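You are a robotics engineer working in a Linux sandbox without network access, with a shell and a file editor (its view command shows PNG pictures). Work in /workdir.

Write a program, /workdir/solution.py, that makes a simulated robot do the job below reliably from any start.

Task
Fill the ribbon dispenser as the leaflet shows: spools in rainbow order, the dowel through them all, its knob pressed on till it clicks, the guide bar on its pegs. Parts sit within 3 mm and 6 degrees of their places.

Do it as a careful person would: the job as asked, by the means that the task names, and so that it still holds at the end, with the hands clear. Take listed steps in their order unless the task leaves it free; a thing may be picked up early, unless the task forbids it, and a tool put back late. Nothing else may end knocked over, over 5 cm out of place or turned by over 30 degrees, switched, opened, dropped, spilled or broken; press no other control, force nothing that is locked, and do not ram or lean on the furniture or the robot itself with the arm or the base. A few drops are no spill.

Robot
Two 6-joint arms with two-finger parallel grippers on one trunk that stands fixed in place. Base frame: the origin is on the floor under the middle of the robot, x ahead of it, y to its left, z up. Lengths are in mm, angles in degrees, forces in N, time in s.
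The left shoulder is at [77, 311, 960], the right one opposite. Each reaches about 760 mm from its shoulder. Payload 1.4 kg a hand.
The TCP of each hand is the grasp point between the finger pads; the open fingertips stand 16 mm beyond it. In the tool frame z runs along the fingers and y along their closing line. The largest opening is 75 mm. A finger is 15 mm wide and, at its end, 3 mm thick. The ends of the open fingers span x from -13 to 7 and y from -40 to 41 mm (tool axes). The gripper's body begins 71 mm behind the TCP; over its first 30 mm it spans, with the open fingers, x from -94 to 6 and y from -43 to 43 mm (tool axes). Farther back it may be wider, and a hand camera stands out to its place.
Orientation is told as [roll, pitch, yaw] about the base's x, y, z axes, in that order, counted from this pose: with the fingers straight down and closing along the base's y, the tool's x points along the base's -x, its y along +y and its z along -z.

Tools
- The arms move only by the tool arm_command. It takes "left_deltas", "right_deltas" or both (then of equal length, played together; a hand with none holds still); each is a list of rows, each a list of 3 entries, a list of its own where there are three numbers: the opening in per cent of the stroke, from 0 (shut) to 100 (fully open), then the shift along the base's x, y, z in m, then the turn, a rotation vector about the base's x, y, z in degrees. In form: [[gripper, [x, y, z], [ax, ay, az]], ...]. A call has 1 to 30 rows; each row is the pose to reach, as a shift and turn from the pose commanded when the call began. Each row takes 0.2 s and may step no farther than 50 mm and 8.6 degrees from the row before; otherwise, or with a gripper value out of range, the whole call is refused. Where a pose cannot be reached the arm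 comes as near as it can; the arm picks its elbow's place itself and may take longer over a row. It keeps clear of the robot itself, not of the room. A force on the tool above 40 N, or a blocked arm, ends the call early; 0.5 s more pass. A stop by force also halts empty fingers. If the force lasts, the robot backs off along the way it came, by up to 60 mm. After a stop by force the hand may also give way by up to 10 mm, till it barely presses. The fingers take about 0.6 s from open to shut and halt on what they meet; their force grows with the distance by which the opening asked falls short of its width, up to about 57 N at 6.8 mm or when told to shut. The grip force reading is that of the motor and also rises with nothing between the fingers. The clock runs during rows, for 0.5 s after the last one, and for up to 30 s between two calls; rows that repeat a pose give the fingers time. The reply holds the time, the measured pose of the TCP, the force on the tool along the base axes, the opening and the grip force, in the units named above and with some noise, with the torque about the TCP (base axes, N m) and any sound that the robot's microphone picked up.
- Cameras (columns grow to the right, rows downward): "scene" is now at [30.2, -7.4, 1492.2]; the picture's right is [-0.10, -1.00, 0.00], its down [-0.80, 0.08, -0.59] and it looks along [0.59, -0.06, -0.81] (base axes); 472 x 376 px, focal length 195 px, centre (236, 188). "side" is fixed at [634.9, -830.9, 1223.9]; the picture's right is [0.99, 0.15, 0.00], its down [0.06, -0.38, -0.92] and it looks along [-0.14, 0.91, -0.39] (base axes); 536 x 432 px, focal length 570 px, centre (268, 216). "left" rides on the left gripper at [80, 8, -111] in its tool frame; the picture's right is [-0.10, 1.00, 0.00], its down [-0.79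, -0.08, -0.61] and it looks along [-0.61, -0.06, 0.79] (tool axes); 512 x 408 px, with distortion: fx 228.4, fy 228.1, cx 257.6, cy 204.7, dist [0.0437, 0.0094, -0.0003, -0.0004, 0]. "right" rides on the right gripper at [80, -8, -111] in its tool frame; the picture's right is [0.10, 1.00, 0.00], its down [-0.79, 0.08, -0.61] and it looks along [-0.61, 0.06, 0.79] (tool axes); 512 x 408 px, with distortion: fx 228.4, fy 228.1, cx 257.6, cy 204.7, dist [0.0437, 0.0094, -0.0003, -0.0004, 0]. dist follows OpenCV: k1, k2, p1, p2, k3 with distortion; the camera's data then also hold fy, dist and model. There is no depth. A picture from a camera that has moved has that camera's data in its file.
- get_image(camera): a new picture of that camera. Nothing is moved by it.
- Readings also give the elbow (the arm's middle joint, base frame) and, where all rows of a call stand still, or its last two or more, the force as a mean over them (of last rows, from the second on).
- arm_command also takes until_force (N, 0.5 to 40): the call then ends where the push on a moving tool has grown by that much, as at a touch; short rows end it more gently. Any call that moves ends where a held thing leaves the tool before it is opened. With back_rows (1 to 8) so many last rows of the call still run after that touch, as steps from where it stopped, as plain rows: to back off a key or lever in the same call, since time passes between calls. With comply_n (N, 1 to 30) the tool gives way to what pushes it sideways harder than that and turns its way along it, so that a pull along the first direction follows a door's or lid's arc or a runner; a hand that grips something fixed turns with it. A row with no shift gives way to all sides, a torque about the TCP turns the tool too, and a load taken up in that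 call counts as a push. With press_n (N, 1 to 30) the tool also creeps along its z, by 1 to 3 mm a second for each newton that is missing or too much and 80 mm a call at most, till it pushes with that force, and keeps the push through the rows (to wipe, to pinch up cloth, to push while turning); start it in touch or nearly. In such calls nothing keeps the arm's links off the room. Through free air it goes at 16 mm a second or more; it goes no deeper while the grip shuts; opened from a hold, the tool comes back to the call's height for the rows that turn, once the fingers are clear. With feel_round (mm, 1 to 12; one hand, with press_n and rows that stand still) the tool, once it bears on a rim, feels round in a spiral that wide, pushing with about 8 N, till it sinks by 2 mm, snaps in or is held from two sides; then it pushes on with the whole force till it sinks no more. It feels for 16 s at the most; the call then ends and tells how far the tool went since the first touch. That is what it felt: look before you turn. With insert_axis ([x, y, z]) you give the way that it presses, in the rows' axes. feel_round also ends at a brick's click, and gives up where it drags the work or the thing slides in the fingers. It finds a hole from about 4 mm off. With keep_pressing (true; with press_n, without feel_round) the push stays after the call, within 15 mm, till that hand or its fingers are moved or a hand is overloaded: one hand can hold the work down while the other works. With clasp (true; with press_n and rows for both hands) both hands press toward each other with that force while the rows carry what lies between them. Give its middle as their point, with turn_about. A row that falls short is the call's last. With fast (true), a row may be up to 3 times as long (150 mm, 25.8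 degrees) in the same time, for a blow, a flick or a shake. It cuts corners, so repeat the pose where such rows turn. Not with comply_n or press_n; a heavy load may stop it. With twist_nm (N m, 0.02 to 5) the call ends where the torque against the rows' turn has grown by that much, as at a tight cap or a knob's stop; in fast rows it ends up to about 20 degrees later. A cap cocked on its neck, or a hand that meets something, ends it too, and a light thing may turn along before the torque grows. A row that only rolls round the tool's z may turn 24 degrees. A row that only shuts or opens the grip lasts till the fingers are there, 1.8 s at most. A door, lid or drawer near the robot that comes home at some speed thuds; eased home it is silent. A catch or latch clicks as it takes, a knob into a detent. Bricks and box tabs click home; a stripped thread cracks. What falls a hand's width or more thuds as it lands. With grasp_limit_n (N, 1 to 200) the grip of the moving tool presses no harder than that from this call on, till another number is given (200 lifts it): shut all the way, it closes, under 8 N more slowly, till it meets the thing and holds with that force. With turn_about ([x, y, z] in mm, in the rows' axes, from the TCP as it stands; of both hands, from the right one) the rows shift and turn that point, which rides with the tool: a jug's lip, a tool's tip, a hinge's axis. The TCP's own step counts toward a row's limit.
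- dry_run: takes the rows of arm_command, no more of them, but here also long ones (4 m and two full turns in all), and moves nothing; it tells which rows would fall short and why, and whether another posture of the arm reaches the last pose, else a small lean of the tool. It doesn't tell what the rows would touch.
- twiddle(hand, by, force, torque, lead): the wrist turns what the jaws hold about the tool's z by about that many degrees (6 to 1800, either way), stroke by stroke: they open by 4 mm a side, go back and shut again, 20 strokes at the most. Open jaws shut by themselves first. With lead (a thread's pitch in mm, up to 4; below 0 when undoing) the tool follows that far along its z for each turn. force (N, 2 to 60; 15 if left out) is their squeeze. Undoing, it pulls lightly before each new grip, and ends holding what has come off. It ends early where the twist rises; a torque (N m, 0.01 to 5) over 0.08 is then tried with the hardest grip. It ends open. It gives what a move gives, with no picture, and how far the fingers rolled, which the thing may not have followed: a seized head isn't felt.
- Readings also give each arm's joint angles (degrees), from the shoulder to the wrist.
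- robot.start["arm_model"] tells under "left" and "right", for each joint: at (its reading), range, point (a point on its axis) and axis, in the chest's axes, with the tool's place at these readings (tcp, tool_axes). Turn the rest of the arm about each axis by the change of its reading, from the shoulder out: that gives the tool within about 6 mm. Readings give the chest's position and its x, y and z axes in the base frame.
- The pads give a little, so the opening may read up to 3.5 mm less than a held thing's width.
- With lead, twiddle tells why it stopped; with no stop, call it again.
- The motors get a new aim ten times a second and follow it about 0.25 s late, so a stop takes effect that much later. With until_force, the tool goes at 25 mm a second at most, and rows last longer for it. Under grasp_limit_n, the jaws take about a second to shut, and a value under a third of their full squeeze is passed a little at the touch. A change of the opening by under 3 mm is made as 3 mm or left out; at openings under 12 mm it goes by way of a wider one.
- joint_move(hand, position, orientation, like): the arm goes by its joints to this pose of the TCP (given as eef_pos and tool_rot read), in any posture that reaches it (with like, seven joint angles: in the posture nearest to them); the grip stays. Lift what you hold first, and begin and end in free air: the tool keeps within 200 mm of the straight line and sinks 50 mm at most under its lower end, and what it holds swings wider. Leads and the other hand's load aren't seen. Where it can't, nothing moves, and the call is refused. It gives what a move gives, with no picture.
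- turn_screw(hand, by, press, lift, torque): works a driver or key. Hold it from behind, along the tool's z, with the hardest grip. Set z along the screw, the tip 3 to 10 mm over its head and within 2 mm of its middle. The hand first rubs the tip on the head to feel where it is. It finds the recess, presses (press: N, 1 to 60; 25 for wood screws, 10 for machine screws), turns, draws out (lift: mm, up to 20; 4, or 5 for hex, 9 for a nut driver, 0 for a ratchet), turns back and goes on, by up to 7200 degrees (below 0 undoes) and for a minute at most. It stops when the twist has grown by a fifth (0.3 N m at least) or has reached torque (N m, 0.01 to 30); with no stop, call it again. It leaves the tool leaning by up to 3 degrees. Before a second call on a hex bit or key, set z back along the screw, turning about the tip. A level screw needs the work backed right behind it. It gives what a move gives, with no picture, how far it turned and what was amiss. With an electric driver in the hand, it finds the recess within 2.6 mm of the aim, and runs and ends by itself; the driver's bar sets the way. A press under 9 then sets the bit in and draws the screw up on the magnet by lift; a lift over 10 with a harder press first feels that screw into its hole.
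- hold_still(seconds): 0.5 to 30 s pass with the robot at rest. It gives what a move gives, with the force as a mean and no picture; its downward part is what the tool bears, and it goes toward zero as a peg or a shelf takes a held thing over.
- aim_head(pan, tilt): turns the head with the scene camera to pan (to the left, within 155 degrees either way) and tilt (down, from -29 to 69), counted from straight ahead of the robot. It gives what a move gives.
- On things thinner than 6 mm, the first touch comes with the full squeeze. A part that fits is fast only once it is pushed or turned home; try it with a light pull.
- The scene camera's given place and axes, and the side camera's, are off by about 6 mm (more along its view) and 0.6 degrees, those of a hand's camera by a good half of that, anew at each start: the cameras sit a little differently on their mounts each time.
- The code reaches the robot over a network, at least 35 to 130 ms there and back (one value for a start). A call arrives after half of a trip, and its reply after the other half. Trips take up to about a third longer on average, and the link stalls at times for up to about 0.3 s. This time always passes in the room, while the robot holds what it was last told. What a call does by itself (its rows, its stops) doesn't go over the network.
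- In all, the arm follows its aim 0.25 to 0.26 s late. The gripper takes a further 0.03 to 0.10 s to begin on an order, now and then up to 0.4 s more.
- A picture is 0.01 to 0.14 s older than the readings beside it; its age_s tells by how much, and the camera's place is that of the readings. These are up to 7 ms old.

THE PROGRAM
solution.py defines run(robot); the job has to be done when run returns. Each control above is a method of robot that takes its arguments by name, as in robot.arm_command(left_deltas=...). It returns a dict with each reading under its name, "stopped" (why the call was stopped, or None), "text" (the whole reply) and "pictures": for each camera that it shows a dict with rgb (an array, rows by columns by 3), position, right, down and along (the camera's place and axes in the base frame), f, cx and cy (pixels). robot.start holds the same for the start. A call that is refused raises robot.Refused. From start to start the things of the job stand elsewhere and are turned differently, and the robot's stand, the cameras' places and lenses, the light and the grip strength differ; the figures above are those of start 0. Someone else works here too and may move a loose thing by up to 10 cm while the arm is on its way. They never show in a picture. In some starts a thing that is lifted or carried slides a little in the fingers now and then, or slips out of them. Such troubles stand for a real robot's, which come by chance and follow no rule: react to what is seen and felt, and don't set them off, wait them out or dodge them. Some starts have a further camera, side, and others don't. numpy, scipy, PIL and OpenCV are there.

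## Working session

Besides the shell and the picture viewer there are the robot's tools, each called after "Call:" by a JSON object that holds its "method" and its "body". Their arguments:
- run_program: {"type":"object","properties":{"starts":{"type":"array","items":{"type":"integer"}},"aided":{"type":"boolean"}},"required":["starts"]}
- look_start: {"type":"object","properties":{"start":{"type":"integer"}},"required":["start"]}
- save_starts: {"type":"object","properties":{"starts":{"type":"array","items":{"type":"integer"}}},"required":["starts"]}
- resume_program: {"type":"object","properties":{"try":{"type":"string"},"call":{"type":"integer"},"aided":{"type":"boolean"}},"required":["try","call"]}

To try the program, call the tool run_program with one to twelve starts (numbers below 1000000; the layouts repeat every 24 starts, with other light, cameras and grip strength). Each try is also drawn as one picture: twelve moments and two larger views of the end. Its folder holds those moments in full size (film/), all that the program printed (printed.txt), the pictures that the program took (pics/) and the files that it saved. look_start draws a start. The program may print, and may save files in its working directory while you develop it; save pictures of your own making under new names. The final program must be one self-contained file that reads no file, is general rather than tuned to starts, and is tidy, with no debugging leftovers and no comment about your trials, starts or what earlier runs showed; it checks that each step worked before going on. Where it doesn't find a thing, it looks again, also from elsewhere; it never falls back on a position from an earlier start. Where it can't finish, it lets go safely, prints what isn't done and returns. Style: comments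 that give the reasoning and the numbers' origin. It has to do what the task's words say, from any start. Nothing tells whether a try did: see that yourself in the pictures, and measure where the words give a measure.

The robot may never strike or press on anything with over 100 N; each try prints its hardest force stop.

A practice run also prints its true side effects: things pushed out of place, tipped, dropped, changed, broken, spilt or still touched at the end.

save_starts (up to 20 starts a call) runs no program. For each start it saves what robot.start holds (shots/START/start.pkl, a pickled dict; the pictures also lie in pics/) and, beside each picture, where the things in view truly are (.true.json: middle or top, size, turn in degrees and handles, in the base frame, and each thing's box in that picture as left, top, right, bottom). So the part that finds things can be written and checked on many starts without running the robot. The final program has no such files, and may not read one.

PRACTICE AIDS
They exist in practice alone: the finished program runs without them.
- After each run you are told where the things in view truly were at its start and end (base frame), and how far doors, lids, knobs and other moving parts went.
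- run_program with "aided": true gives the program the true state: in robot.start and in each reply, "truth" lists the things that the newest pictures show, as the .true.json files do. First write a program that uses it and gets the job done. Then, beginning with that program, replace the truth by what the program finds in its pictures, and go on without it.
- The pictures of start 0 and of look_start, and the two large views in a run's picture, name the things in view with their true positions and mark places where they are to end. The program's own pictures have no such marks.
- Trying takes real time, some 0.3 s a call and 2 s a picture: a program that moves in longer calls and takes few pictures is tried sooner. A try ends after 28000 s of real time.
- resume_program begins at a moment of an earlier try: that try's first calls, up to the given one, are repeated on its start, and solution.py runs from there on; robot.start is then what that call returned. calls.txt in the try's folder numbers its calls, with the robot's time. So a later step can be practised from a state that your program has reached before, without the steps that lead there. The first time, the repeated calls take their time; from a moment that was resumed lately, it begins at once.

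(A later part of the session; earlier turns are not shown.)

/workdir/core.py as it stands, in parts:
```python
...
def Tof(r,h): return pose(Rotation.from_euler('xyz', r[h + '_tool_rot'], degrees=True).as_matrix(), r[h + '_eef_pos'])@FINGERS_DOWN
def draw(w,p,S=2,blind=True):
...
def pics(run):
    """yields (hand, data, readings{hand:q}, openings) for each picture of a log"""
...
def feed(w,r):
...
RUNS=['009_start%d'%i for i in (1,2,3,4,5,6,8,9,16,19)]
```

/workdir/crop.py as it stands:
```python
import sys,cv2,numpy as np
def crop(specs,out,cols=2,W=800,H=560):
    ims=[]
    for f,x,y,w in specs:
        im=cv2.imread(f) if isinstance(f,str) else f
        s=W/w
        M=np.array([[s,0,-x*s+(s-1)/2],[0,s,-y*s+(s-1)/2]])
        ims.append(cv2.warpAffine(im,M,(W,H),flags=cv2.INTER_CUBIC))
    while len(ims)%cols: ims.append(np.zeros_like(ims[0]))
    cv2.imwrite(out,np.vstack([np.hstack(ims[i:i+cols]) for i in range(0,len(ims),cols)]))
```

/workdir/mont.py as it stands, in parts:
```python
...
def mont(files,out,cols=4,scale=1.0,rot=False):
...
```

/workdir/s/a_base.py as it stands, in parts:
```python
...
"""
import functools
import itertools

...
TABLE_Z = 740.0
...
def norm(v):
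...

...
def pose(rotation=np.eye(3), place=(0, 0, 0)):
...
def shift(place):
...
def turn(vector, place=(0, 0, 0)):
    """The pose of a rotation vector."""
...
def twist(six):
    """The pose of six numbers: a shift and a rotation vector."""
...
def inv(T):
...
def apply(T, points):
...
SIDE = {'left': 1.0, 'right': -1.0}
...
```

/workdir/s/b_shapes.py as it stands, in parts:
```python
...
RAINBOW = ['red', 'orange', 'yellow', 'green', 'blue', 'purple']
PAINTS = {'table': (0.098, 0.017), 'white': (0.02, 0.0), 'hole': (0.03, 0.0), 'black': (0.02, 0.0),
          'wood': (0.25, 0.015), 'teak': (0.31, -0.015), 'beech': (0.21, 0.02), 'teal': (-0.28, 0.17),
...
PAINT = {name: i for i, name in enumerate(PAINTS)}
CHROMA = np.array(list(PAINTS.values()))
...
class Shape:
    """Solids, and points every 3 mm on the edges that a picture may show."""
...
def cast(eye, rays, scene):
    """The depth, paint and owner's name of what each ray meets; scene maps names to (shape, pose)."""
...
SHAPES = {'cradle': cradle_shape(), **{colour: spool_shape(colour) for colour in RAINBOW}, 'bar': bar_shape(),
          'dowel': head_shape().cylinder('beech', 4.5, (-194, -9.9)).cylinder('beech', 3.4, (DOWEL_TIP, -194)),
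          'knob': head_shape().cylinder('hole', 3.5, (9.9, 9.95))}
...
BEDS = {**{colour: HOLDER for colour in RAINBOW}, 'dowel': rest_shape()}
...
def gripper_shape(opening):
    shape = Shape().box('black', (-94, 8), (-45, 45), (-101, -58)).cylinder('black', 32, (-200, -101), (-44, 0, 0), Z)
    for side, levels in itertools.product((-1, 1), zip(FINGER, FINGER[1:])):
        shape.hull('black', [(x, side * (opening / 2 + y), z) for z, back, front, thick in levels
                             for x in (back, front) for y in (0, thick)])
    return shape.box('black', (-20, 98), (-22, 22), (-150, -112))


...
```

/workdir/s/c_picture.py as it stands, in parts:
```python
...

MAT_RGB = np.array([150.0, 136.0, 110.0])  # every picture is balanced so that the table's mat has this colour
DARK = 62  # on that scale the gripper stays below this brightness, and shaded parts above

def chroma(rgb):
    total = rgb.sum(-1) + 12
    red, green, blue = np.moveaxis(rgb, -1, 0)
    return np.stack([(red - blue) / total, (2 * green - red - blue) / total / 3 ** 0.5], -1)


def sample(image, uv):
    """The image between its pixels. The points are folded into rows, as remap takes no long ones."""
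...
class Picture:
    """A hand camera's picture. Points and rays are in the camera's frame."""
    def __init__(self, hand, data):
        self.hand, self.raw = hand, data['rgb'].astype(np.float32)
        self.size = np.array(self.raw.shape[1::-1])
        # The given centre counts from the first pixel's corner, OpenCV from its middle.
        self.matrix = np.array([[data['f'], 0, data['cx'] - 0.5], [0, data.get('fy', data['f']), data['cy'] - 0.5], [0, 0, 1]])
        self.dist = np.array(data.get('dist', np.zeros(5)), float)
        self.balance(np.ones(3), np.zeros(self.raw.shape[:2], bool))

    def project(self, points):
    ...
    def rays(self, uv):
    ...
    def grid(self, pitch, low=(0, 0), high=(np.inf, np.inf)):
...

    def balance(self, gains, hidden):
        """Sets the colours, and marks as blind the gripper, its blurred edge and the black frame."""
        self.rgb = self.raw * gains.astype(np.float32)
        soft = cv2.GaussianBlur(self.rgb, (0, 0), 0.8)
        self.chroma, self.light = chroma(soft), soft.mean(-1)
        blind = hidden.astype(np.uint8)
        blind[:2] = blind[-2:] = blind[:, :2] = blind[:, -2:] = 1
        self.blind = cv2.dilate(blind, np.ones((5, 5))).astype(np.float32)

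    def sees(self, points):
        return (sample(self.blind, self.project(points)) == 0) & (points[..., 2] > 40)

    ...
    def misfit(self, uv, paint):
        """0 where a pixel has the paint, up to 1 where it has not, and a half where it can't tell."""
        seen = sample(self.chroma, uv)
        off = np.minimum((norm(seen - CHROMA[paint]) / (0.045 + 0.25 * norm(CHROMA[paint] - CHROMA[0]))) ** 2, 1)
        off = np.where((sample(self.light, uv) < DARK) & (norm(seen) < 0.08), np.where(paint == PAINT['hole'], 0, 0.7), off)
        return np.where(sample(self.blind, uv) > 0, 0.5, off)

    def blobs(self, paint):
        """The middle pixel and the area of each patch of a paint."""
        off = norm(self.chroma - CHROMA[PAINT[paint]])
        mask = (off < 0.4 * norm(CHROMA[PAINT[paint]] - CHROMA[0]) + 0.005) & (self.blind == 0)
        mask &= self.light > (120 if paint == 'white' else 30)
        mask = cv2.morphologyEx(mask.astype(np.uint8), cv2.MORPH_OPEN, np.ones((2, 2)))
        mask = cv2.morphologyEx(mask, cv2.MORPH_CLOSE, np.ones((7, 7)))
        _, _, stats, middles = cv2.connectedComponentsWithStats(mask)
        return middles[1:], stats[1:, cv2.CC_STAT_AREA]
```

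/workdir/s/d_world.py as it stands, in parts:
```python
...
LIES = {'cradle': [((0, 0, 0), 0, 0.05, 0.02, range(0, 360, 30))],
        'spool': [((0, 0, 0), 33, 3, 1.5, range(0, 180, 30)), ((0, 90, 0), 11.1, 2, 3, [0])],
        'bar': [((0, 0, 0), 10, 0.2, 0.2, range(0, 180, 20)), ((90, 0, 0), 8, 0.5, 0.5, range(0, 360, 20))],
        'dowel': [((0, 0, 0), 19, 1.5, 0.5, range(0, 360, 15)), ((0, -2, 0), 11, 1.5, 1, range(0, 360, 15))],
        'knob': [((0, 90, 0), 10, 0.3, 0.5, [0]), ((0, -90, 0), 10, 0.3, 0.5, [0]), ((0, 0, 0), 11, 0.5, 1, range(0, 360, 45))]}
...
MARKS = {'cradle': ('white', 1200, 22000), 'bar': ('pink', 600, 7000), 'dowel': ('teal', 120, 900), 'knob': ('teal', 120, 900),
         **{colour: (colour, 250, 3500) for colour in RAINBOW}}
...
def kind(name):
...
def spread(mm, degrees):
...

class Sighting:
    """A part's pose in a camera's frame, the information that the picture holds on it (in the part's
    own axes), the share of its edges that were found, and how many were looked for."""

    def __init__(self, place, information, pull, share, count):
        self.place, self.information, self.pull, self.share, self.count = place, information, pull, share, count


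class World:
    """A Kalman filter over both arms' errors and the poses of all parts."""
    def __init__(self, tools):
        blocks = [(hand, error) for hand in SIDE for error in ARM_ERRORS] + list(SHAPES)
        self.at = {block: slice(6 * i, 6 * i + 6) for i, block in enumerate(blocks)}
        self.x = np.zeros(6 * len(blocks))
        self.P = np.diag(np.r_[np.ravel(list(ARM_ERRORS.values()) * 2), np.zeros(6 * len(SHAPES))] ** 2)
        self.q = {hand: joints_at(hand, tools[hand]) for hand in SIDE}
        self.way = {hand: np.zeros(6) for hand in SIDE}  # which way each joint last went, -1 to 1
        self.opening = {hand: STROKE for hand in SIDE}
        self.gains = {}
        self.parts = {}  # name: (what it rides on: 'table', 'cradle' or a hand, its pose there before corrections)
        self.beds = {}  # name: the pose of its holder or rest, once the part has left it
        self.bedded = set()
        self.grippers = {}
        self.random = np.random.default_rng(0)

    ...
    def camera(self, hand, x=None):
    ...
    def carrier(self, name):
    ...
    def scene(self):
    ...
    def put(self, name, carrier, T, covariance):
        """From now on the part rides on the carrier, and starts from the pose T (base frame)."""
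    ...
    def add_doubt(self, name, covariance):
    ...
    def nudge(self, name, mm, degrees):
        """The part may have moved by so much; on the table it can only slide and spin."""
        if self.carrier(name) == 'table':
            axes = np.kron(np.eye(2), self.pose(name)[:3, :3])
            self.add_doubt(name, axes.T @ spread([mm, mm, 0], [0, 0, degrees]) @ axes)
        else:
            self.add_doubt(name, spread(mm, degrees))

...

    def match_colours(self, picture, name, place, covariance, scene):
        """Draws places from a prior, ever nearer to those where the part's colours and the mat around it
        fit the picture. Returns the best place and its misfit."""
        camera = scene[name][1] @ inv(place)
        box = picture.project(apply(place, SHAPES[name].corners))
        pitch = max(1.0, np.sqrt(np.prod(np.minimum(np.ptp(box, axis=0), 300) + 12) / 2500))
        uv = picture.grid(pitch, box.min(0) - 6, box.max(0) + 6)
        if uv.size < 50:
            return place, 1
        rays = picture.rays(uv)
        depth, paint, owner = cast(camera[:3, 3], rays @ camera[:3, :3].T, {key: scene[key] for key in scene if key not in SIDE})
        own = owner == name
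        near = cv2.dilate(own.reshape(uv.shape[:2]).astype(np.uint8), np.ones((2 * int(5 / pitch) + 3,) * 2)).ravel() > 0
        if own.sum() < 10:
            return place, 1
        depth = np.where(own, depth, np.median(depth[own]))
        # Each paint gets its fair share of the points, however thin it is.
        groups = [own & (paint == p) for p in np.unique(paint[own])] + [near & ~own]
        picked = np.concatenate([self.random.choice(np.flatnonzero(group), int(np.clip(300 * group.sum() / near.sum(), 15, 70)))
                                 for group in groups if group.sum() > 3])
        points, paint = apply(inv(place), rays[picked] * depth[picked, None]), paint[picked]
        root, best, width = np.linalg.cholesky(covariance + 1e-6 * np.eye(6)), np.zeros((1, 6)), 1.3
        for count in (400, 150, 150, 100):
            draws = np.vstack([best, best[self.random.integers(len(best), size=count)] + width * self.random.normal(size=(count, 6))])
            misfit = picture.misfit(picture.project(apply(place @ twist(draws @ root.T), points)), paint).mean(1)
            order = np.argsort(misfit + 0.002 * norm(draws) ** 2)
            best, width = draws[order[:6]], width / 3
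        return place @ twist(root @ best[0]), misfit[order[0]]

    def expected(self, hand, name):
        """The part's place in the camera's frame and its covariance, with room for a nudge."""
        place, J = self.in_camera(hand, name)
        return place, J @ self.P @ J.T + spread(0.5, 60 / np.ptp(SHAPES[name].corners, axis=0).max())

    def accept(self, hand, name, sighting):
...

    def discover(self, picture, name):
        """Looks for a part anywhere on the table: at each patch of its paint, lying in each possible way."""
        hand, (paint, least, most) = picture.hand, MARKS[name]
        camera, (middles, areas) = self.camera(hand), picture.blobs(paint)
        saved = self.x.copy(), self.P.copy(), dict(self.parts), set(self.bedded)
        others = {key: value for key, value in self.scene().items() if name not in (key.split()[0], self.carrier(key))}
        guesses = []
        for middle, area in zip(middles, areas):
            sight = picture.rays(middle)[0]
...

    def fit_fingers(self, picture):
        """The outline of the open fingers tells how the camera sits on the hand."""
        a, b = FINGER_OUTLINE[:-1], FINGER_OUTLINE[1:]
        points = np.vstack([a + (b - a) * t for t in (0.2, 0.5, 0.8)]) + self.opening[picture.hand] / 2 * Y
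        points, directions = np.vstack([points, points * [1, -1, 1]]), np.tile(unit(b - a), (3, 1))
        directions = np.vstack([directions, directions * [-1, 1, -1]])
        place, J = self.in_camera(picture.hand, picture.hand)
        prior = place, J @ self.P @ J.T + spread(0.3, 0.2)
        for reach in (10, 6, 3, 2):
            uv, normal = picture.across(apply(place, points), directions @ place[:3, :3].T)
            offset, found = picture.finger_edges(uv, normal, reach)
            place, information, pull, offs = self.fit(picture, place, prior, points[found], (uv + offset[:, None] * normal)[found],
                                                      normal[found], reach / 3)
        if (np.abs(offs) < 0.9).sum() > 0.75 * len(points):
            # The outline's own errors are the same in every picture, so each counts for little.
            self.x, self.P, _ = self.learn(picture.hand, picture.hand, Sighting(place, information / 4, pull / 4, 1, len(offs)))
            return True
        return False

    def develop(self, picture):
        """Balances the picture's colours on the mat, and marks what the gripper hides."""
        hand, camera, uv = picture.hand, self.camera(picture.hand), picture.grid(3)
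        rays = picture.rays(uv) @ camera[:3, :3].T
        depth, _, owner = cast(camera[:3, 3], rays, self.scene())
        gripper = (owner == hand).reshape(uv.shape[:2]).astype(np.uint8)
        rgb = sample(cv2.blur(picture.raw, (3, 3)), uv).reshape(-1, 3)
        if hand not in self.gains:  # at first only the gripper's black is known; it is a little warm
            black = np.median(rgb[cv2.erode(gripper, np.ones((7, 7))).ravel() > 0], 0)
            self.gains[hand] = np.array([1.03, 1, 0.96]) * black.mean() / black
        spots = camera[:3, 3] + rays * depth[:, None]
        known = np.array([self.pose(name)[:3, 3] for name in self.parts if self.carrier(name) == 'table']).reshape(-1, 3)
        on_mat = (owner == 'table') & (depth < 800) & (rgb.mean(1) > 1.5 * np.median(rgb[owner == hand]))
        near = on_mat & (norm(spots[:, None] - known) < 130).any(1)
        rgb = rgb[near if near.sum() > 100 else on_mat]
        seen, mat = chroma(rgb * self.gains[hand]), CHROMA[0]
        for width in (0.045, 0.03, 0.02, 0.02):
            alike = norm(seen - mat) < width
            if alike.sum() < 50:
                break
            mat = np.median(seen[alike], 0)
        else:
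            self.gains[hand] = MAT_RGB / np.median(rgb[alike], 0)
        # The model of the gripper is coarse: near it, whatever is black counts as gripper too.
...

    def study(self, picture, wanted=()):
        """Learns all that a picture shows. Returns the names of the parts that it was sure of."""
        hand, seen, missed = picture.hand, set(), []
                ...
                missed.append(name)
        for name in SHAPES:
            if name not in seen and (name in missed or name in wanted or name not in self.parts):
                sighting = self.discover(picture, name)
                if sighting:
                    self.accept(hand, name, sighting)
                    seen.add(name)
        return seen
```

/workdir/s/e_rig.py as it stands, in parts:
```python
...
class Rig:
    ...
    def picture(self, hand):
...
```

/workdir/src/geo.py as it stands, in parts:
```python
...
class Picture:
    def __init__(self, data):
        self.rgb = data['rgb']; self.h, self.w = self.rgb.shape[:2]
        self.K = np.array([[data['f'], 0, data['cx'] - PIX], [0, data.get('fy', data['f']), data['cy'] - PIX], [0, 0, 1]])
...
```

View /workdir/pics/g.png

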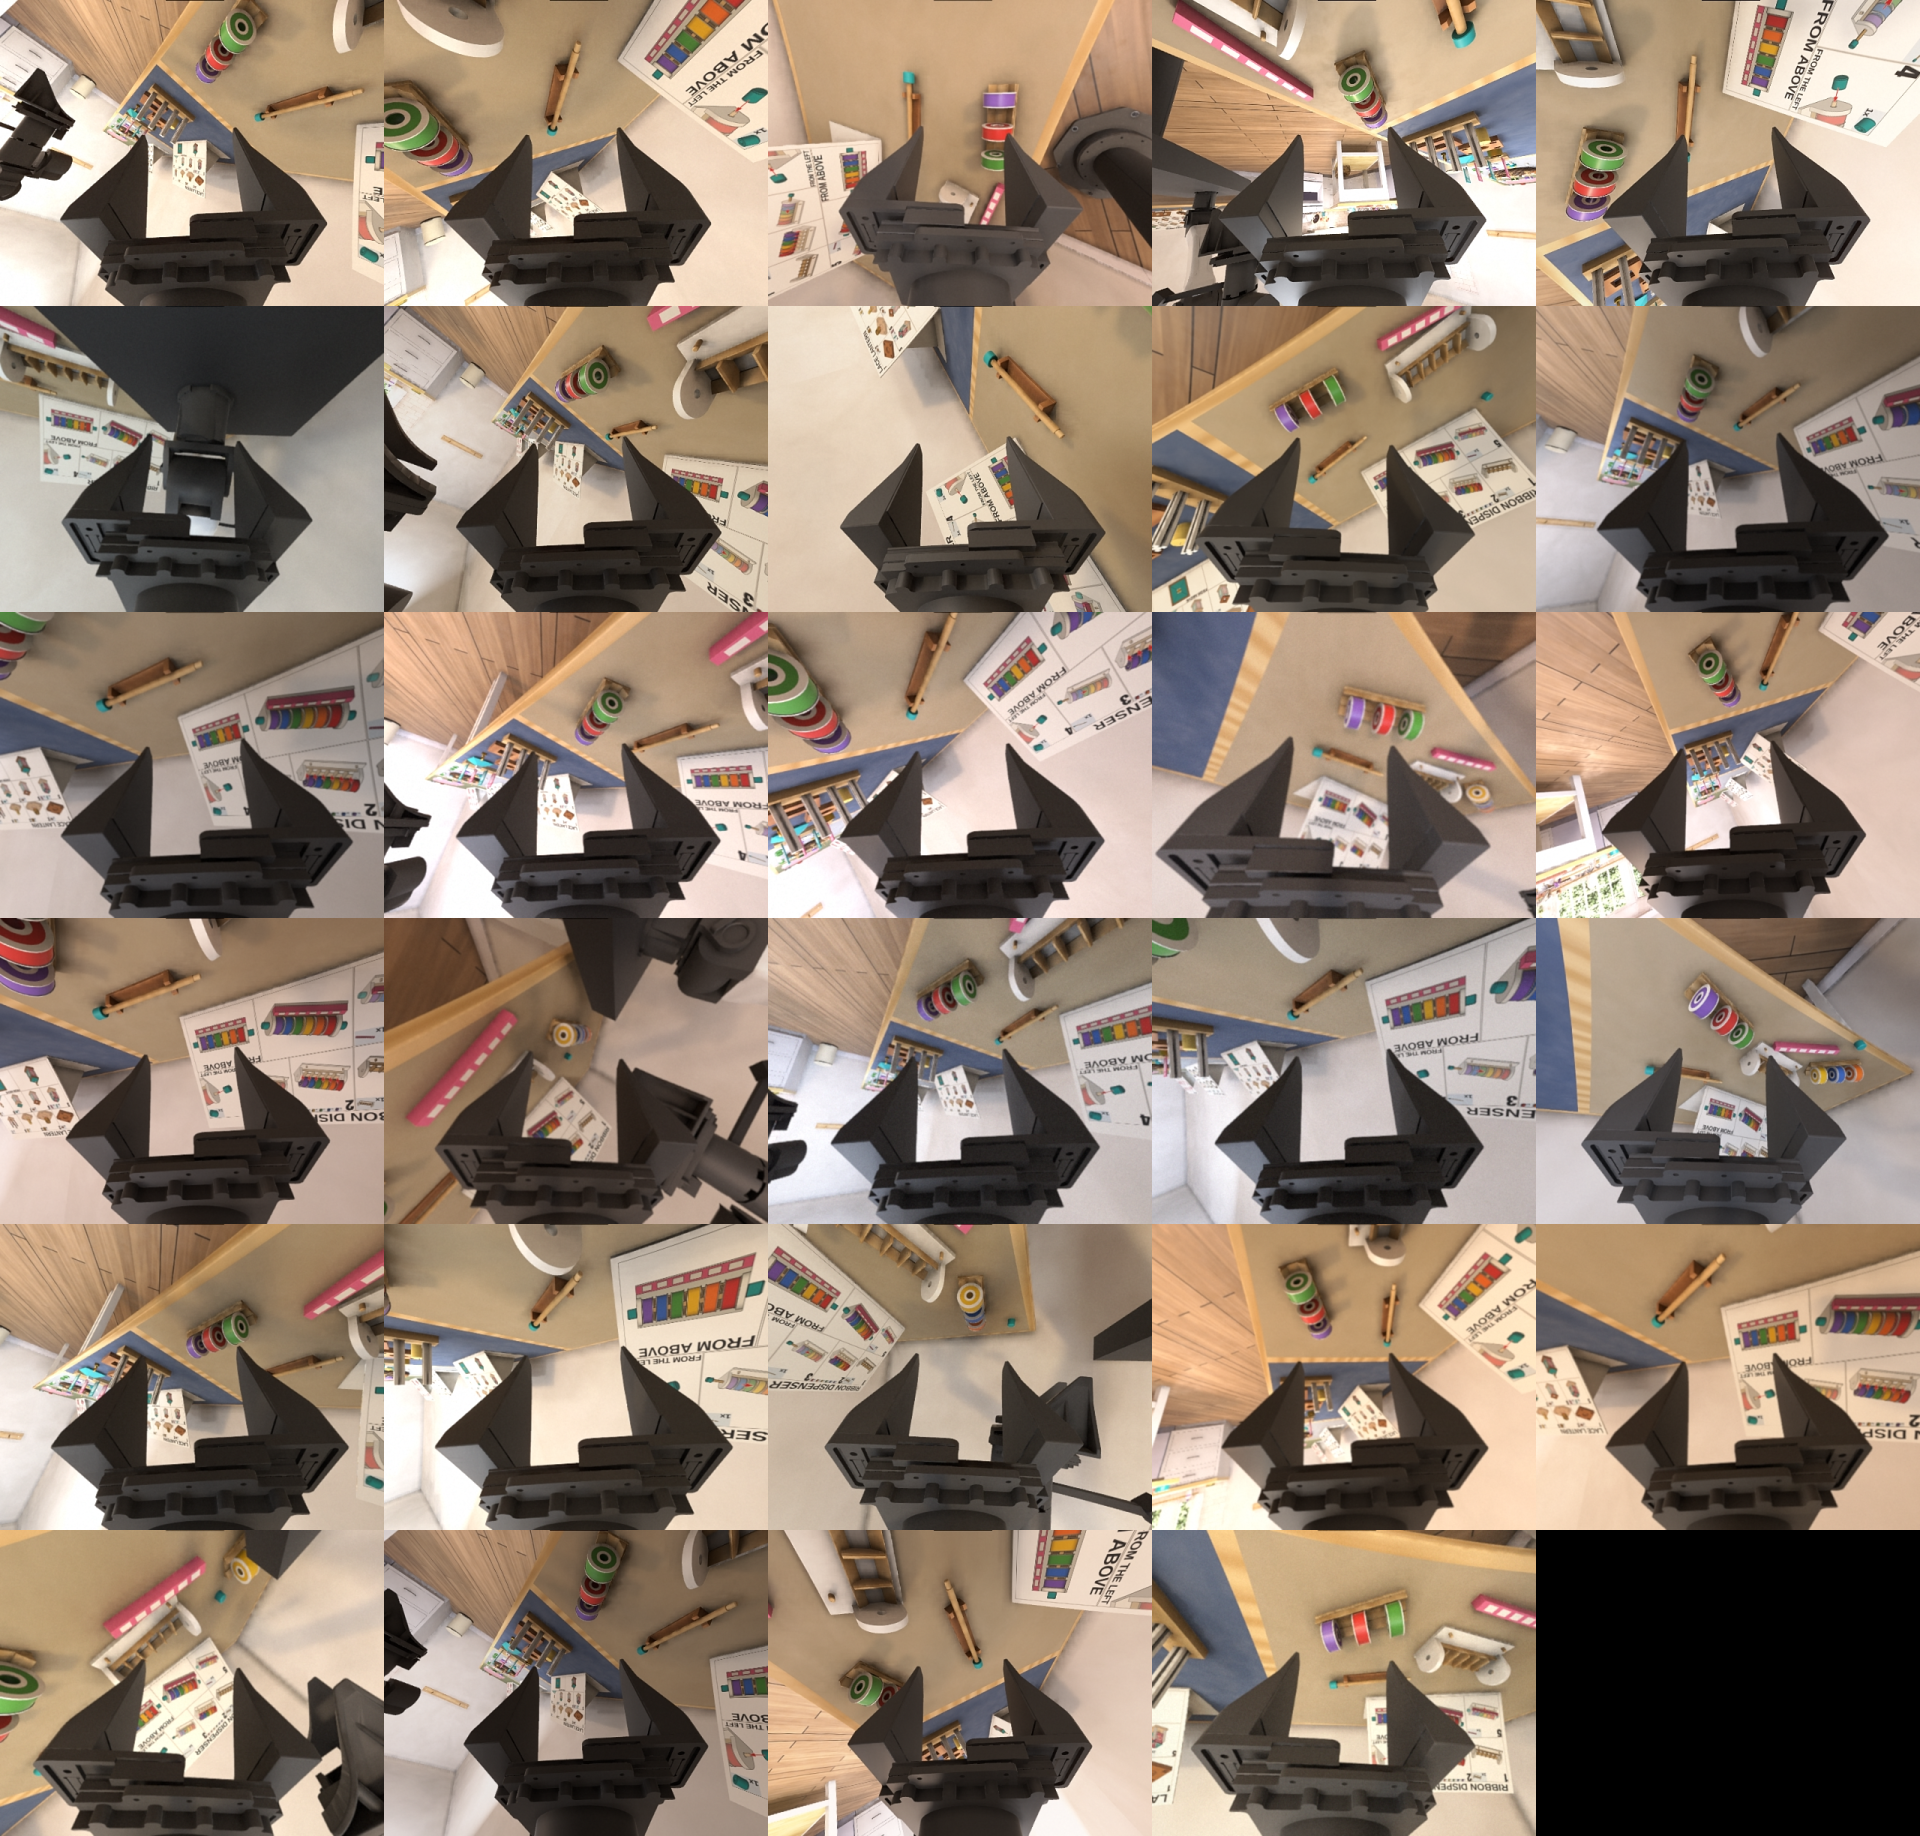

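```bash
cd /workdir && cat > t2.py <<'E'
from core import *
from scipy.spatial import Delaunay
for run in RUNS:
    P,tr=pics(run); w=World({h:Tof(P[0][2],h) for h in SIDE})
    C=np.array([t['centre'] for t in tr.values()]); g=np.stack(np.meshgrid(np.arange(0,900,8),np.arange(-400,700,8)),-1).reshape(-1,2)
    g=g[Delaunay(C[:,:2]).find_simplex(g)>=0]
    for n,t in tr.items(): g=g[norm(g-t['centre'][:2])>{'cradle':115,'bar':100,'dowel':110}.get(n,55)]
    g=np.c_[g,np.full(len(g),740)]
    res={h:[] for h in SIDE}
    for h,d,r in P:
        feed(w,r); p=Picture(h,d); cam=w.camera(h); uv=p.grid(3); rays=p.rays(uv)@cam[:3,:3].T
        own=(cast(cam[:3,3],rays,{h:w.scene()[h]})[2]==h).reshape(uv.shape[:2]).astype(np.uint8)
        blk=np.median(sample(cv2.blur(p.raw,(3,3)),uv)[cv2.erode(own,np.ones((7,7)))>0],0)
        pc=apply(inv(cam),g); ok=p.sees(pc); ok&=sample(cv2.dilate(own,np.ones((7,7))).astype(np.float32),p.project(pc)/3)==0
        if ok.sum()<30: continue
        m=np.median(sample(cv2.blur(p.raw,(3,3)),p.project(pc[ok])),0)
        res[h].append([*np.log(m[[0,2]]/m[1]),m.mean(),*np.log(blk[[0,2]]/blk[1]),blk.mean()])
    for h in SIDE:
        a=np.array(res[h]); print(run[4:],h[0],len(a),'mat',a[:,:2].mean(0),a[:,:2].std(0),a[:,2].min().round(),a[:,2].max().round(),'blk',a[:,3:5].mean(0),a[:,3:5].std(0),a[:,5].min().round(),a[:,5].max().round(),'diff',(a[:,:2]-a[:,3:5]).mean(0),(a[:,:2]-a[:,3:5]).std(0))
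E
python3 t2.py
```

```text
start1 l 7 mat [ 0.18 -0.28] [0.01 0.01] 119.0 151.0 blk [ 0.15 -0.15] [0.02 0.02] 44.0 71.0 diff [ 0.02 -0.12] [0.02 0.02]
start1 r 7 mat [ 0.2  -0.28] [0.02 0.01] 102.0 160.0 blk [ 0.14 -0.09] [0.02 0.02] 47.0 80.0 diff [ 0.06 -0.19] [0.01 0.03]
start2 l 6 mat [ 0.14 -0.21] [0.01 0.03] 121.0 166.0 blk [ 0.1  -0.09] [0.02 0.03] 52.0 64.0 diff [ 0.04 -0.12] [0.03 0.05]
start2 r 6 mat [ 0.07 -0.16] [0.04 0.08] 48.0 140.0 blk [ 0.03 -0.05] [0.01 0.01] 45.0 64.0 diff [ 0.04 -0.1 ] [0.04 0.08]
start3 l 7 mat [ 0.17 -0.28] [0.01 0.01] 108.0 150.0 blk [ 0.13 -0.13] [0.02 0.02] 39.0 64.0 diff [ 0.04 -0.14] [0.02 0.02]
start3 r 7 mat [ 0.17 -0.29] [0.01 0.02] 110.0 157.0 blk [ 0.13 -0.16] [0.02 0.02] 40.0 67.0 diff [ 0.04 -0.13] [0.01 0.03]
start4 l 7 mat [ 0.15 -0.2 ] [0. 0.] 100.0 120.0 blk [ 0.1  -0.05] [0.02 0.02] 32.0 51.0 diff [ 0.05 -0.15] [0.02 0.02]
start4 r 2 mat [ 0.17 -0.21] [0.   0.01] 118.0 122.0 blk [ 0.1  -0.03] [0.01 0.  ] 34.0 44.0 diff [ 0.07 -0.18] [0. 0.]
start5 l 5 mat [ 0.17 -0.18] [0.   0.01] 148.0 215.0 blk [ 0.12 -0.05] [0.01 0.01] 50.0 82.0 diff [ 0.04 -0.13] [0.01 0.02]
start5 r 5 mat [ 0.16 -0.19] [0.01 0.01] 152.0 180.0 blk [ 0.1  -0.02] [0.02 0.02] 64.0 81.0 diff [ 0.06 -0.16] [0.03 0.03]
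start6 l 7 mat [ 0.21 -0.25] [0.02 0.01] 105.0 142.0 blk [ 0.17 -0.1 ] [0.01 0.01] 40.0 45.0 diff [ 0.04 -0.14] [0.02 0.02]
start6 r 6 mat [ 0.23 -0.25] [0.03 0.02] 108.0 130.0 blk [ 0.2  -0.14] [0.01 0.01] 42.0 45.0 diff [ 0.03 -0.11] [0.03 0.03]
start8 l 6 mat [ 0.09 -0.14] [0.01 0.  ] 132.0 147.0 blk [ 0.07 -0.01] [0.01 0.01] 39.0 49.0 diff [ 0.02 -0.14] [0.02 0.02]
start8 r 6 mat [ 0.11 -0.16] [0.01 0.01] 132.0 154.0 blk [0.05 0.01] [0.01 0.02] 56.0 69.0 diff [ 0.06 -0.17] [0.01 0.02]
start9 l 7 mat [ 0.15 -0.25] [0.02 0.03] 119.0 145.0 blk [ 0.12 -0.13] [0.02 0.02] 38.0 80.0 diff [ 0.03 -0.12] [0.03 0.04]
start9 r 7 mat [ 0.17 -0.28] [0.02 0.02] 102.0 150.0 blk [ 0.1  -0.11] [0.02 0.03] 51.0 76.0 diff [ 0.07 -0.17] [0.02 0.03]
start16 l 7 mat [ 0.23 -0.33] [0.01 0.01] 96.0 147.0 blk [ 0.2 -0.2] [0.01 0.01] 44.0 53.0 diff [ 0.03 -0.13] [0.02 0.01]
start16 r 7 mat [ 0.15 -0.32] [0.1  0.09] 101.0 148.0 blk [ 0.14 -0.14] [0.01 0.01] 49.0 58.0 diff [ 0.01 -0.18] [0.09 0.09]
start19 l 6 mat [ 0.19 -0.25] [0.01 0.01] 96.0 142.0 blk [ 0.15 -0.11] [0.02 0.02] 29.0 52.0 diff [ 0.04 -0.14] [0.02 0.02]
start19 r 6 mat [ 0.16 -0.29] [0.01 0.01] 125.0 163.0 blk [ 0.11 -0.14] [0.01 0.01] 52.0 78.0 diff [ 0.05 -0.15] [0.01 0.02]
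```

```bash
cd /workdir && python3 - <<'E'
s=open('s/d_world.py').read()
a=s.index("    def develop(self, picture):"); b=s.index("    def study(")
s=s[:a]+'''    def develop(self, picture):
        """Marks what the gripper hides, and takes the camera's colour cast from its black."""
        hand, uv = picture.hand, picture.grid(3)
        lens = self.lens(hand)
        seen = cast(lens[:3, 3] + 2000 * Z, picture.rays(uv) @ lens[:3, :3].T, {hand: (self.gripper(hand), shift(2000 * Z))})[2]
        gripper = (seen == hand).reshape(uv.shape[:2]).astype(np.uint8)
        inner, outer = (change(gripper, np.ones((size, size))).repeat(3, 0).repeat(3, 1)[:picture.size[1], :picture.size[0]] > 0
                        for change, size in ((cv2.erode, 3), (cv2.dilate, 9)))
        black = np.median(picture.raw[inner], 0) + 0.5
        self.casts[hand].append(black / black.mean())
        picture.balance(GRIPPER_TINT / np.mean(self.casts[hand], 0), black.mean(), inner, outer)

'''+s[b:]
s=s.replace("self.gains = {}","self.casts = {hand: [] for hand in SIDE}")
a=s.index("    def match_colours("); b=s.index("    def expected(")
s=s[:a]+'''    def match_colours(self, picture, name, place, covariance, scene, rounds=(400, 150, 150, 100)):
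        """Draws places from a prior, ever nearer to those where the part's colours and the mat around it
        fit the picture. Returns the best place and its misfit."""
        camera = scene[name][1] @ inv(place)
        box = picture.project(apply(place, SHAPES[name].corners))
        pitch = max(1.0, np.sqrt(np.prod(np.minimum(np.ptp(box, axis=0), 300) + 12) / 2000))
        uv = picture.grid(pitch, box.min(0) - 6, box.max(0) + 6)
        if uv.size < 50:
            return place, 1
        rays = picture.rays(uv)
        depth, paint, owner = cast(camera[:3, 3], rays @ camera[:3, :3].T, {key: scene[key] for key in scene if key not in SIDE})
        own = owner == name
        near = cv2.dilate(own.reshape(uv.shape[:2]).astype(np.uint8), np.ones((2 * int(4 / pitch) + 3,) * 2)).ravel() > 0
        if own.sum() < 10:
            return place, 1
        depth = np.where(own, depth, np.median(depth[own]))
        # Each paint gets its fair share of the points, however thin it is.
        groups = [own & (paint == p) for p in np.unique(paint[own])] + [near & ~own]
        picked = np.concatenate([self.random.choice(np.flatnonzero(group), int(np.clip(200 * group.sum() / near.sum(), 15, 55)))
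                                 for group in groups if group.sum() > 3])
        points, paint = apply(inv(place), rays[picked] * depth[picked, None]), paint[picked]
        root, best, width = np.linalg.cholesky(covariance + 1e-6 * np.eye(6)), np.zeros((1, 6)), 1.2
        for count in rounds:
            draws = np.vstack([best, best[self.random.integers(len(best), size=count)] + width * self.random.normal(size=(count, 6))])
            misfit = picture.misfit(picture.project(apply(place @ twist(draws @ root.T), points)), paint).mean(1)
            order = np.argsort(misfit + 0.002 * norm(draws) ** 2)
            best, width = draws[order[:6]], width / 2.7
        return place @ twist(root @ best[0]), misfit[order[0]]

'''+s[b:]
a=s.index("    def discover("); b=s.index("    def fit_fingers(")
s=s[:a]+'''    def suppose(self, name, lie, T):
        """A copy of the world in which the part lies in that way, near T or anywhere else on the table."""
        world = copy.copy(self)
        world.x, world.P, world.parts, world.bedded = self.x.copy(), self.P.copy(), dict(self.parts), set(self.bedded)
        mm, degrees = LIES[kind(name)][lie][2:4]
        world.put(name, 'table', T, along(T, spread([150, 150, mm], [degrees, degrees, 30])))
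        if lie == 0 and name in BEDS and name not in self.beds:
            world.bedded.add(name)
        return world

    def guesses(self, picture, name, lies):
        """The part laid on each patch of its paint, in each way: misfit, lie, place and its covariance."""
        (paint, least, most), camera = MARKS[name], self.camera(picture.hand)
        others = {key: value for key, value in self.scene().items() if name not in (key.split()[0], self.carrier(key))}
        for middle, area in zip(*picture.blobs(paint)):
            sight = picture.rays(middle)[0]
            ray = camera[:3, :3] @ sight
            far = (TABLE_Z + 20 - camera[2, 3]) / min(ray[2], -1e-3)
            if not (0 < far < 650 and ray[2] < -0.35 and least < area * (far / picture.matrix[0, 0]) ** 2 * sight[2] ** 3 < most):
                continue
            rays = picture.rays(middle + 3 * np.array([[0, 0], [1, 1], [1, -1], [-1, 1], [-1, -1]])) @ camera[:3, :3].T
            _, seen, owner = cast(camera[:3, 3], rays, others)
            if ((seen == PAINT[paint]) & (owner != 'knob')).sum() > 2 or area < 20:
                continue
            for lie in lies:
                rotation, height, _, _, headings = LIES[kind(name)][lie]
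                where = camera[:3, 3] + ray * (TABLE_Z + max(height, 10) - camera[2, 3]) / ray[2]
                T = turn(rotation, [*where[:2], TABLE_Z + height])
                world = self.suppose(name, lie, T)
                # What the patch tells: the part is about on its ray, and has about the heading tried.
                spin = np.outer(Z, Z) / (0.6 * (headings[-1] - headings[len(headings) - 2]) + 0.1) ** 2
                told = np.block([[(np.eye(3) - np.outer(ray, ray)) / (20 if name in ('cradle', 'bar') else 4) ** 2, 0 * spin], [0 * spin, spin]])
                doubt = np.linalg.inv(np.linalg.inv(along(inv(T), world.expected(picture.hand, name)[1])) + told)
                for heading in headings:
                    T = pose(turn(heading * Z)[:3, :3] @ turn(rotation)[:3, :3], T[:3, 3])
                    scene = {name: (SHAPES[name], T), **({'bed': (BEDS[name], T)} if name in world.bedded else {})}
                    misfit = self.match_colours(picture, name, inv(camera) @ T, along(T, doubt), scene, (80, 40))[1]
                    yield misfit + 0.03 * lie, lie, T, along(T, doubt), {**others, **scene}

    def discover(self, picture, name, lies):
        """Looks for a part anywhere on the table."""
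        camera, best, score = self.camera(picture.hand), None, 0.6
        for misfit, lie, T, doubt, scene in sorted(self.guesses(picture, name, lies), key=lambda guess: guess[0])[:3]:
            if misfit > 0.55:
                break
            place, misfit = self.match_colours(picture, name, inv(camera) @ T, doubt, scene)
            world = self.suppose(name, lie, T)
            sighting = world.sight(picture, name, place, world.expected(picture.hand, name))
            DEBUG(picture, name, lie, misfit, sighting, camera)
            if misfit < 0.42 and sighting.count >= 25 and sighting.share > 0.6 and sighting.share + 0.4 - misfit > score:
                best, score = (world, sighting), sighting.share + 0.4 - misfit
        if best:
            vars(self).update(vars(best[0]))
            self.accept(picture.hand, name, best[1])
        return bool(best)

'''+s[b:]
a=s.index("        for name in SHAPES:\n            if name not in seen and")
s=s[:a]+'''        for name in SHAPES:
            if name not in seen and (name in missed or name in wanted or name not in self.parts):
                if self.discover(picture, name, range(len(LIES[kind(name)]) if name in wanted else 1)):
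                    seen.add(name)
        return seen


'''
s=s.replace('''class Sighting:''','''def along(T, covariance):
    """A pose's covariance, from the base's axes to its own."""
    axes = np.kron(np.eye(2), T[:3, :3])
    return axes.T @ covariance @ axes


class Sighting:''')
s=s.replace('''            axes = np.kron(np.eye(2), self.pose(name)[:3, :3])
            self.add_doubt(name, axes.T @ spread([mm, mm, 0], [0, 0, degrees]) @ axes)''','''            self.add_doubt(name, along(self.pose(name), spread([mm, mm, 0], [0, 0, degrees])))''')
open('s/d_world.py','w').write(s)
s=open('s/a_base.py').read()
s=s.replace("import functools\n","import copy\nimport functools\n")
open('s/a_base.py','w').write(s)
s=open('s/c_picture.py').read()
a=s.index("MAT_RGB ="); b=s.index("def chroma")
s=s[:a]+"GRIPPER_TINT = np.array([1.06, 1, 0.935])  # the colours are balanced so that the gripper's black has this tint\n\n\n"+s[b:]
s=s.replace("        self.balance(np.ones(3), np.zeros(self.raw.shape[:2], bool))\n","        self.rgb = self.chroma = self.light = self.blind = None\n")
a=s.index("    def balance("); b=s.index("    def sees(")
s=s[:a]+'''    def balance(self, gains, black, inner, outer):
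        """Sets the colours, and the brightness in units of the gripper's. Blind are the picture's frame, the
        gripper's model (inner), and whatever is black near it (outer), each with its blurred edge."""
        self.rgb = self.raw * gains.astype(np.float32)
        soft = cv2.GaussianBlur(self.rgb, (0, 0), 0.7)
        self.chroma, self.light = chroma(soft), soft.mean(-1) / np.float32(black)
        black = outer & (self.light < 1.5) & (norm(self.chroma - CHROMA[PAINT['black']]) < 0.045)
        blind = inner | cv2.morphologyEx(black.astype(np.uint8), cv2.MORPH_OPEN, np.ones((5, 5)))
        blind[:2] = blind[-2:] = blind[:, :2] = blind[:, -2:] = 1
        self.blind = cv2.dilate(blind, np.ones((5, 5))).astype(np.float32)

'''+s[b:]
s=s.replace("(sample(self.light, uv) < DARK)","(sample(self.light, uv) < 1.2)")
s=s.replace("self.light > (120 if paint == 'white' else 30)","self.light > (1.7 if paint == 'white' else 0.5)")
open('s/c_picture.py','w').write(s)
s=open('s/b_shapes.py').read()
s=s.replace("'black': (0.02, 0.0)","'black': (0.04, 0.0)")
s=s.replace("Shape().box('black', (-94, 8), (-45, 45), (-101, -58))","Shape().box('black', (-94, 8), (-45, 45), (-101, -68))")
open('s/b_shapes.py','w').write(s)
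E
echo "DEBUG=lambda *a:None" >> core.py
cat > t.py <<'E'
import core
from core import *
verbose='-v' in sys.argv
for run in [RUNS[int(a)] for a in sys.argv[1].split(',')]:
    P,tr=pics(run); w=World({h:Tof(P[0][2],h) for h in SIDE}); ims=[]; print(run)
    def dbg(p,n,lie,mis,s,cam):
        if verbose: print('     ',n,lie,'mis %.2f share %.2f n %d'%(mis,s.share,s.count),'off',(apply(cam@s.place,{'cradle':[0,0,33.5],'dowel':[-98,0,0]}.get(n,[0,0,0]))-tr.get(n,{'centre':0})['centre']).round())
    core.DEBUG=dbg
    for h,d,r in P[:int(sys.argv[2])]:
        feed(w,r); p=Picture(h,d); t0=time.time(); seen=w.study(p)
        print(len(ims),h[0],'%.1fs'%(time.time()-t0),' '.join('%s:%d'%(n,norm(middle(w,n)-tr.get(n,{'centre':0})['centre'])) for n in SHAPES if n in seen))
        ims.append(draw(w,p))
    print('missing',[n for n in SHAPES if n not in w.parts],[w.x[w.at[h,'mount']] for h in SIDE])
    mont(ims[:9],'pics/g.png',3,1.25)
E
python3 t.py 0 5 -v
```

```text
009_start1Traceback (most recent call last):
  File "/workdir/t.py", line 10, in <module>
    feed(w,r); p=Picture(h,d); t0=time.time(); seen=w.study(p)
                                                    ~~~~~~~^^^
  File "/workdir/s/d_world.py", line 381, in study
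    self.fit_fingers(picture)
    ~~~~~~~~~~~~~~~~^^^^^^^^^
  File "/workdir/s/d_world.py", line 356, in fit_fingers
    offset, found = picture.finger_edges(uv, normal, reach)
                    ~~~~~~~~~~~~~~~~~~~~^^^^^^^^^^^^^^^^^^^
  File "/workdir/s/c_picture.py", line 102, in finger_edges
    offsets, rgb = self.profiles(uv, normal, reach)
                   ~~~~~~~~~~~~~^^^^^^^^^^^^^^^^^^^
  File "/workdir/s/c_picture.py", line 77, in profiles
    return steps[4:-4], np.mean([sample(self.rgb, line + aside * along) for aside in (-0.8, 0, 0.8)], 0)
                                 ~~~~~~^^^^^^^^^^^^^^^^^^^^^^^^^^^^^^^^
  File "/workdir/s/c_picture.py", line 16, in sample
    values = cv2.remap(image, rows, None, cv2.INTER_LINEAR, borderMode=cv2.BORDER_REPLICATE)
cv2.error: OpenCV(4.12.0) /io/opencv/modules/imgproc/src/imgwarp.cpp:694: error: (-215:Assertion failed) !ssize.empty() in function 'remapBilinear'
```

```bash
cd /workdir && python3 - <<'E'
s=open('s/c_picture.py').read()
s=s.replace("self.hand, self.raw = hand, data['rgb'].astype(np.float32)","self.hand, self.rgb = hand, data['rgb'].astype(np.float32)")
s=s.replace("self.raw.shape","self.rgb.shape").replace("self.rgb = self.chroma = self.light = self.blind = None","self.chroma = self.light = self.blind = None")
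s=s.replace("self.rgb = self.raw * gains.astype(np.float32)","self.rgb *= gains")
open('s/c_picture.py','w').write(s)
s=open('s/d_world.py').read()
s=s.replace("picture.raw","picture.rgb")
open('s/d_world.py','w').write(s)
E
python3 t.py 0 6 -v
```

```text
009_start1
      cradle 0 mis 0.40 share 0.69 n 157 off [ 6. -2. -9.]
      cradle 0 mis 0.38 share 0.69 n 151 off [ 6. -2. -9.]
      cradle 0 mis 0.50 share 0.00 n 3 off [-246.  375.    6.]
      orange 0 mis 0.57 share 0.94 n 63 off [16.  8.  7.]
      yellow 0 mis 0.47 share 0.00 n 9 off [ 8. 11. -4.]
      yellow 0 mis 0.52 share 0.00 n 3 off [ 3. 10. -0.]
      blue 0 mis 0.54 share 0.68 n 50 off [11.  6.  5.]
      bar 0 mis 0.50 share 0.77 n 87 off [-16.   3.   0.]
      bar 0 mis 0.44 share 0.76 n 87 off [-16.   4.   1.]
      bar 0 mis 0.50 share 0.76 n 87 off [-16.   3.   1.]
0 l 2.5s cradle:7
      red 0 mis 0.47 share 0.69 n 59 off [30. -1.  6.]
      green 0 mis 0.56 share 0.58 n 84 off [29. -3.  9.]
      green 0 mis 0.52 share 0.57 n 86 off [28. -4.  9.]
1 r 0.8s 
      bar 0 mis 0.35 share 0.89 n 184 off [ -3. -22.   1.]
      bar 0 mis 0.46 share 0.00 n 8 off [317. 235.  -1.]
      bar 0 mis 0.45 share 0.00 n 4 off [317. 213.   1.]
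      dowel 0 mis 0.39 share 0.74 n 61 off [-11. -39.  -1.]
      dowel 0 mis 0.40 share 0.79 n 62 off [-11. -40.  -1.]
      dowel 0 mis 0.39 share 0.79 n 61 off [-10. -39.  -1.]
      knob 0 mis 0.40 share 0.00 n 5 off [  93. -634.    1.]
2 l 1.9s cradle:29 bar:23 dowel:42
3 l 0.8s dowel:9
      orange 0 mis 0.43 share 0.88 n 76 off [ 1. -4. -0.]
      orange 0 mis 0.51 share 0.87 n 79 off [ 1. -4. -0.]
      yellow 0 mis 0.38 share 0.00 n 0 off [ 3. -5. -2.]
      yellow 0 mis 0.47 share 0.00 n 1 off [-3. -7.  3.]
      yellow 0 mis 0.52 share 0.00 n 4 off [ 3. -1. -2.]
      green 0 mis 0.49 share 0.00 n 59 off [ 6. 12. -1.]
      green 0 mis 0.50 share 0.09 n 89 off [ 4.  2. -1.]
      green 0 mis 0.52 share 0.19 n 68 off [-12.  13.   1.]
      blue 0 mis 0.37 share 0.76 n 29 off [ 2. -4. -2.]
      blue 0 mis 0.44 share 0.79 n 28 off [ 1. -4. -1.]
      blue 0 mis 0.48 share 0.00 n 6 off [ 3. -4. -3.]
      knob 0 mis 0.30 share 0.00 n 9 off [ 6. -2. -1.]
4 l 2.4s cradle:4 blue:3 bar:4
      green 0 mis 0.51 share 0.15 n 66 off [-14.  20.  -3.]
5 l 1.4s cradle:1 dowel:3
missing ['red', 'orange', 'yellow', 'green', 'purple', 'knob'] [array([ 2.98,  1.29,  0.39, -0.48,  0.23, -0.01]), array([0., 0., 0., 0., 0., 0.])]
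```

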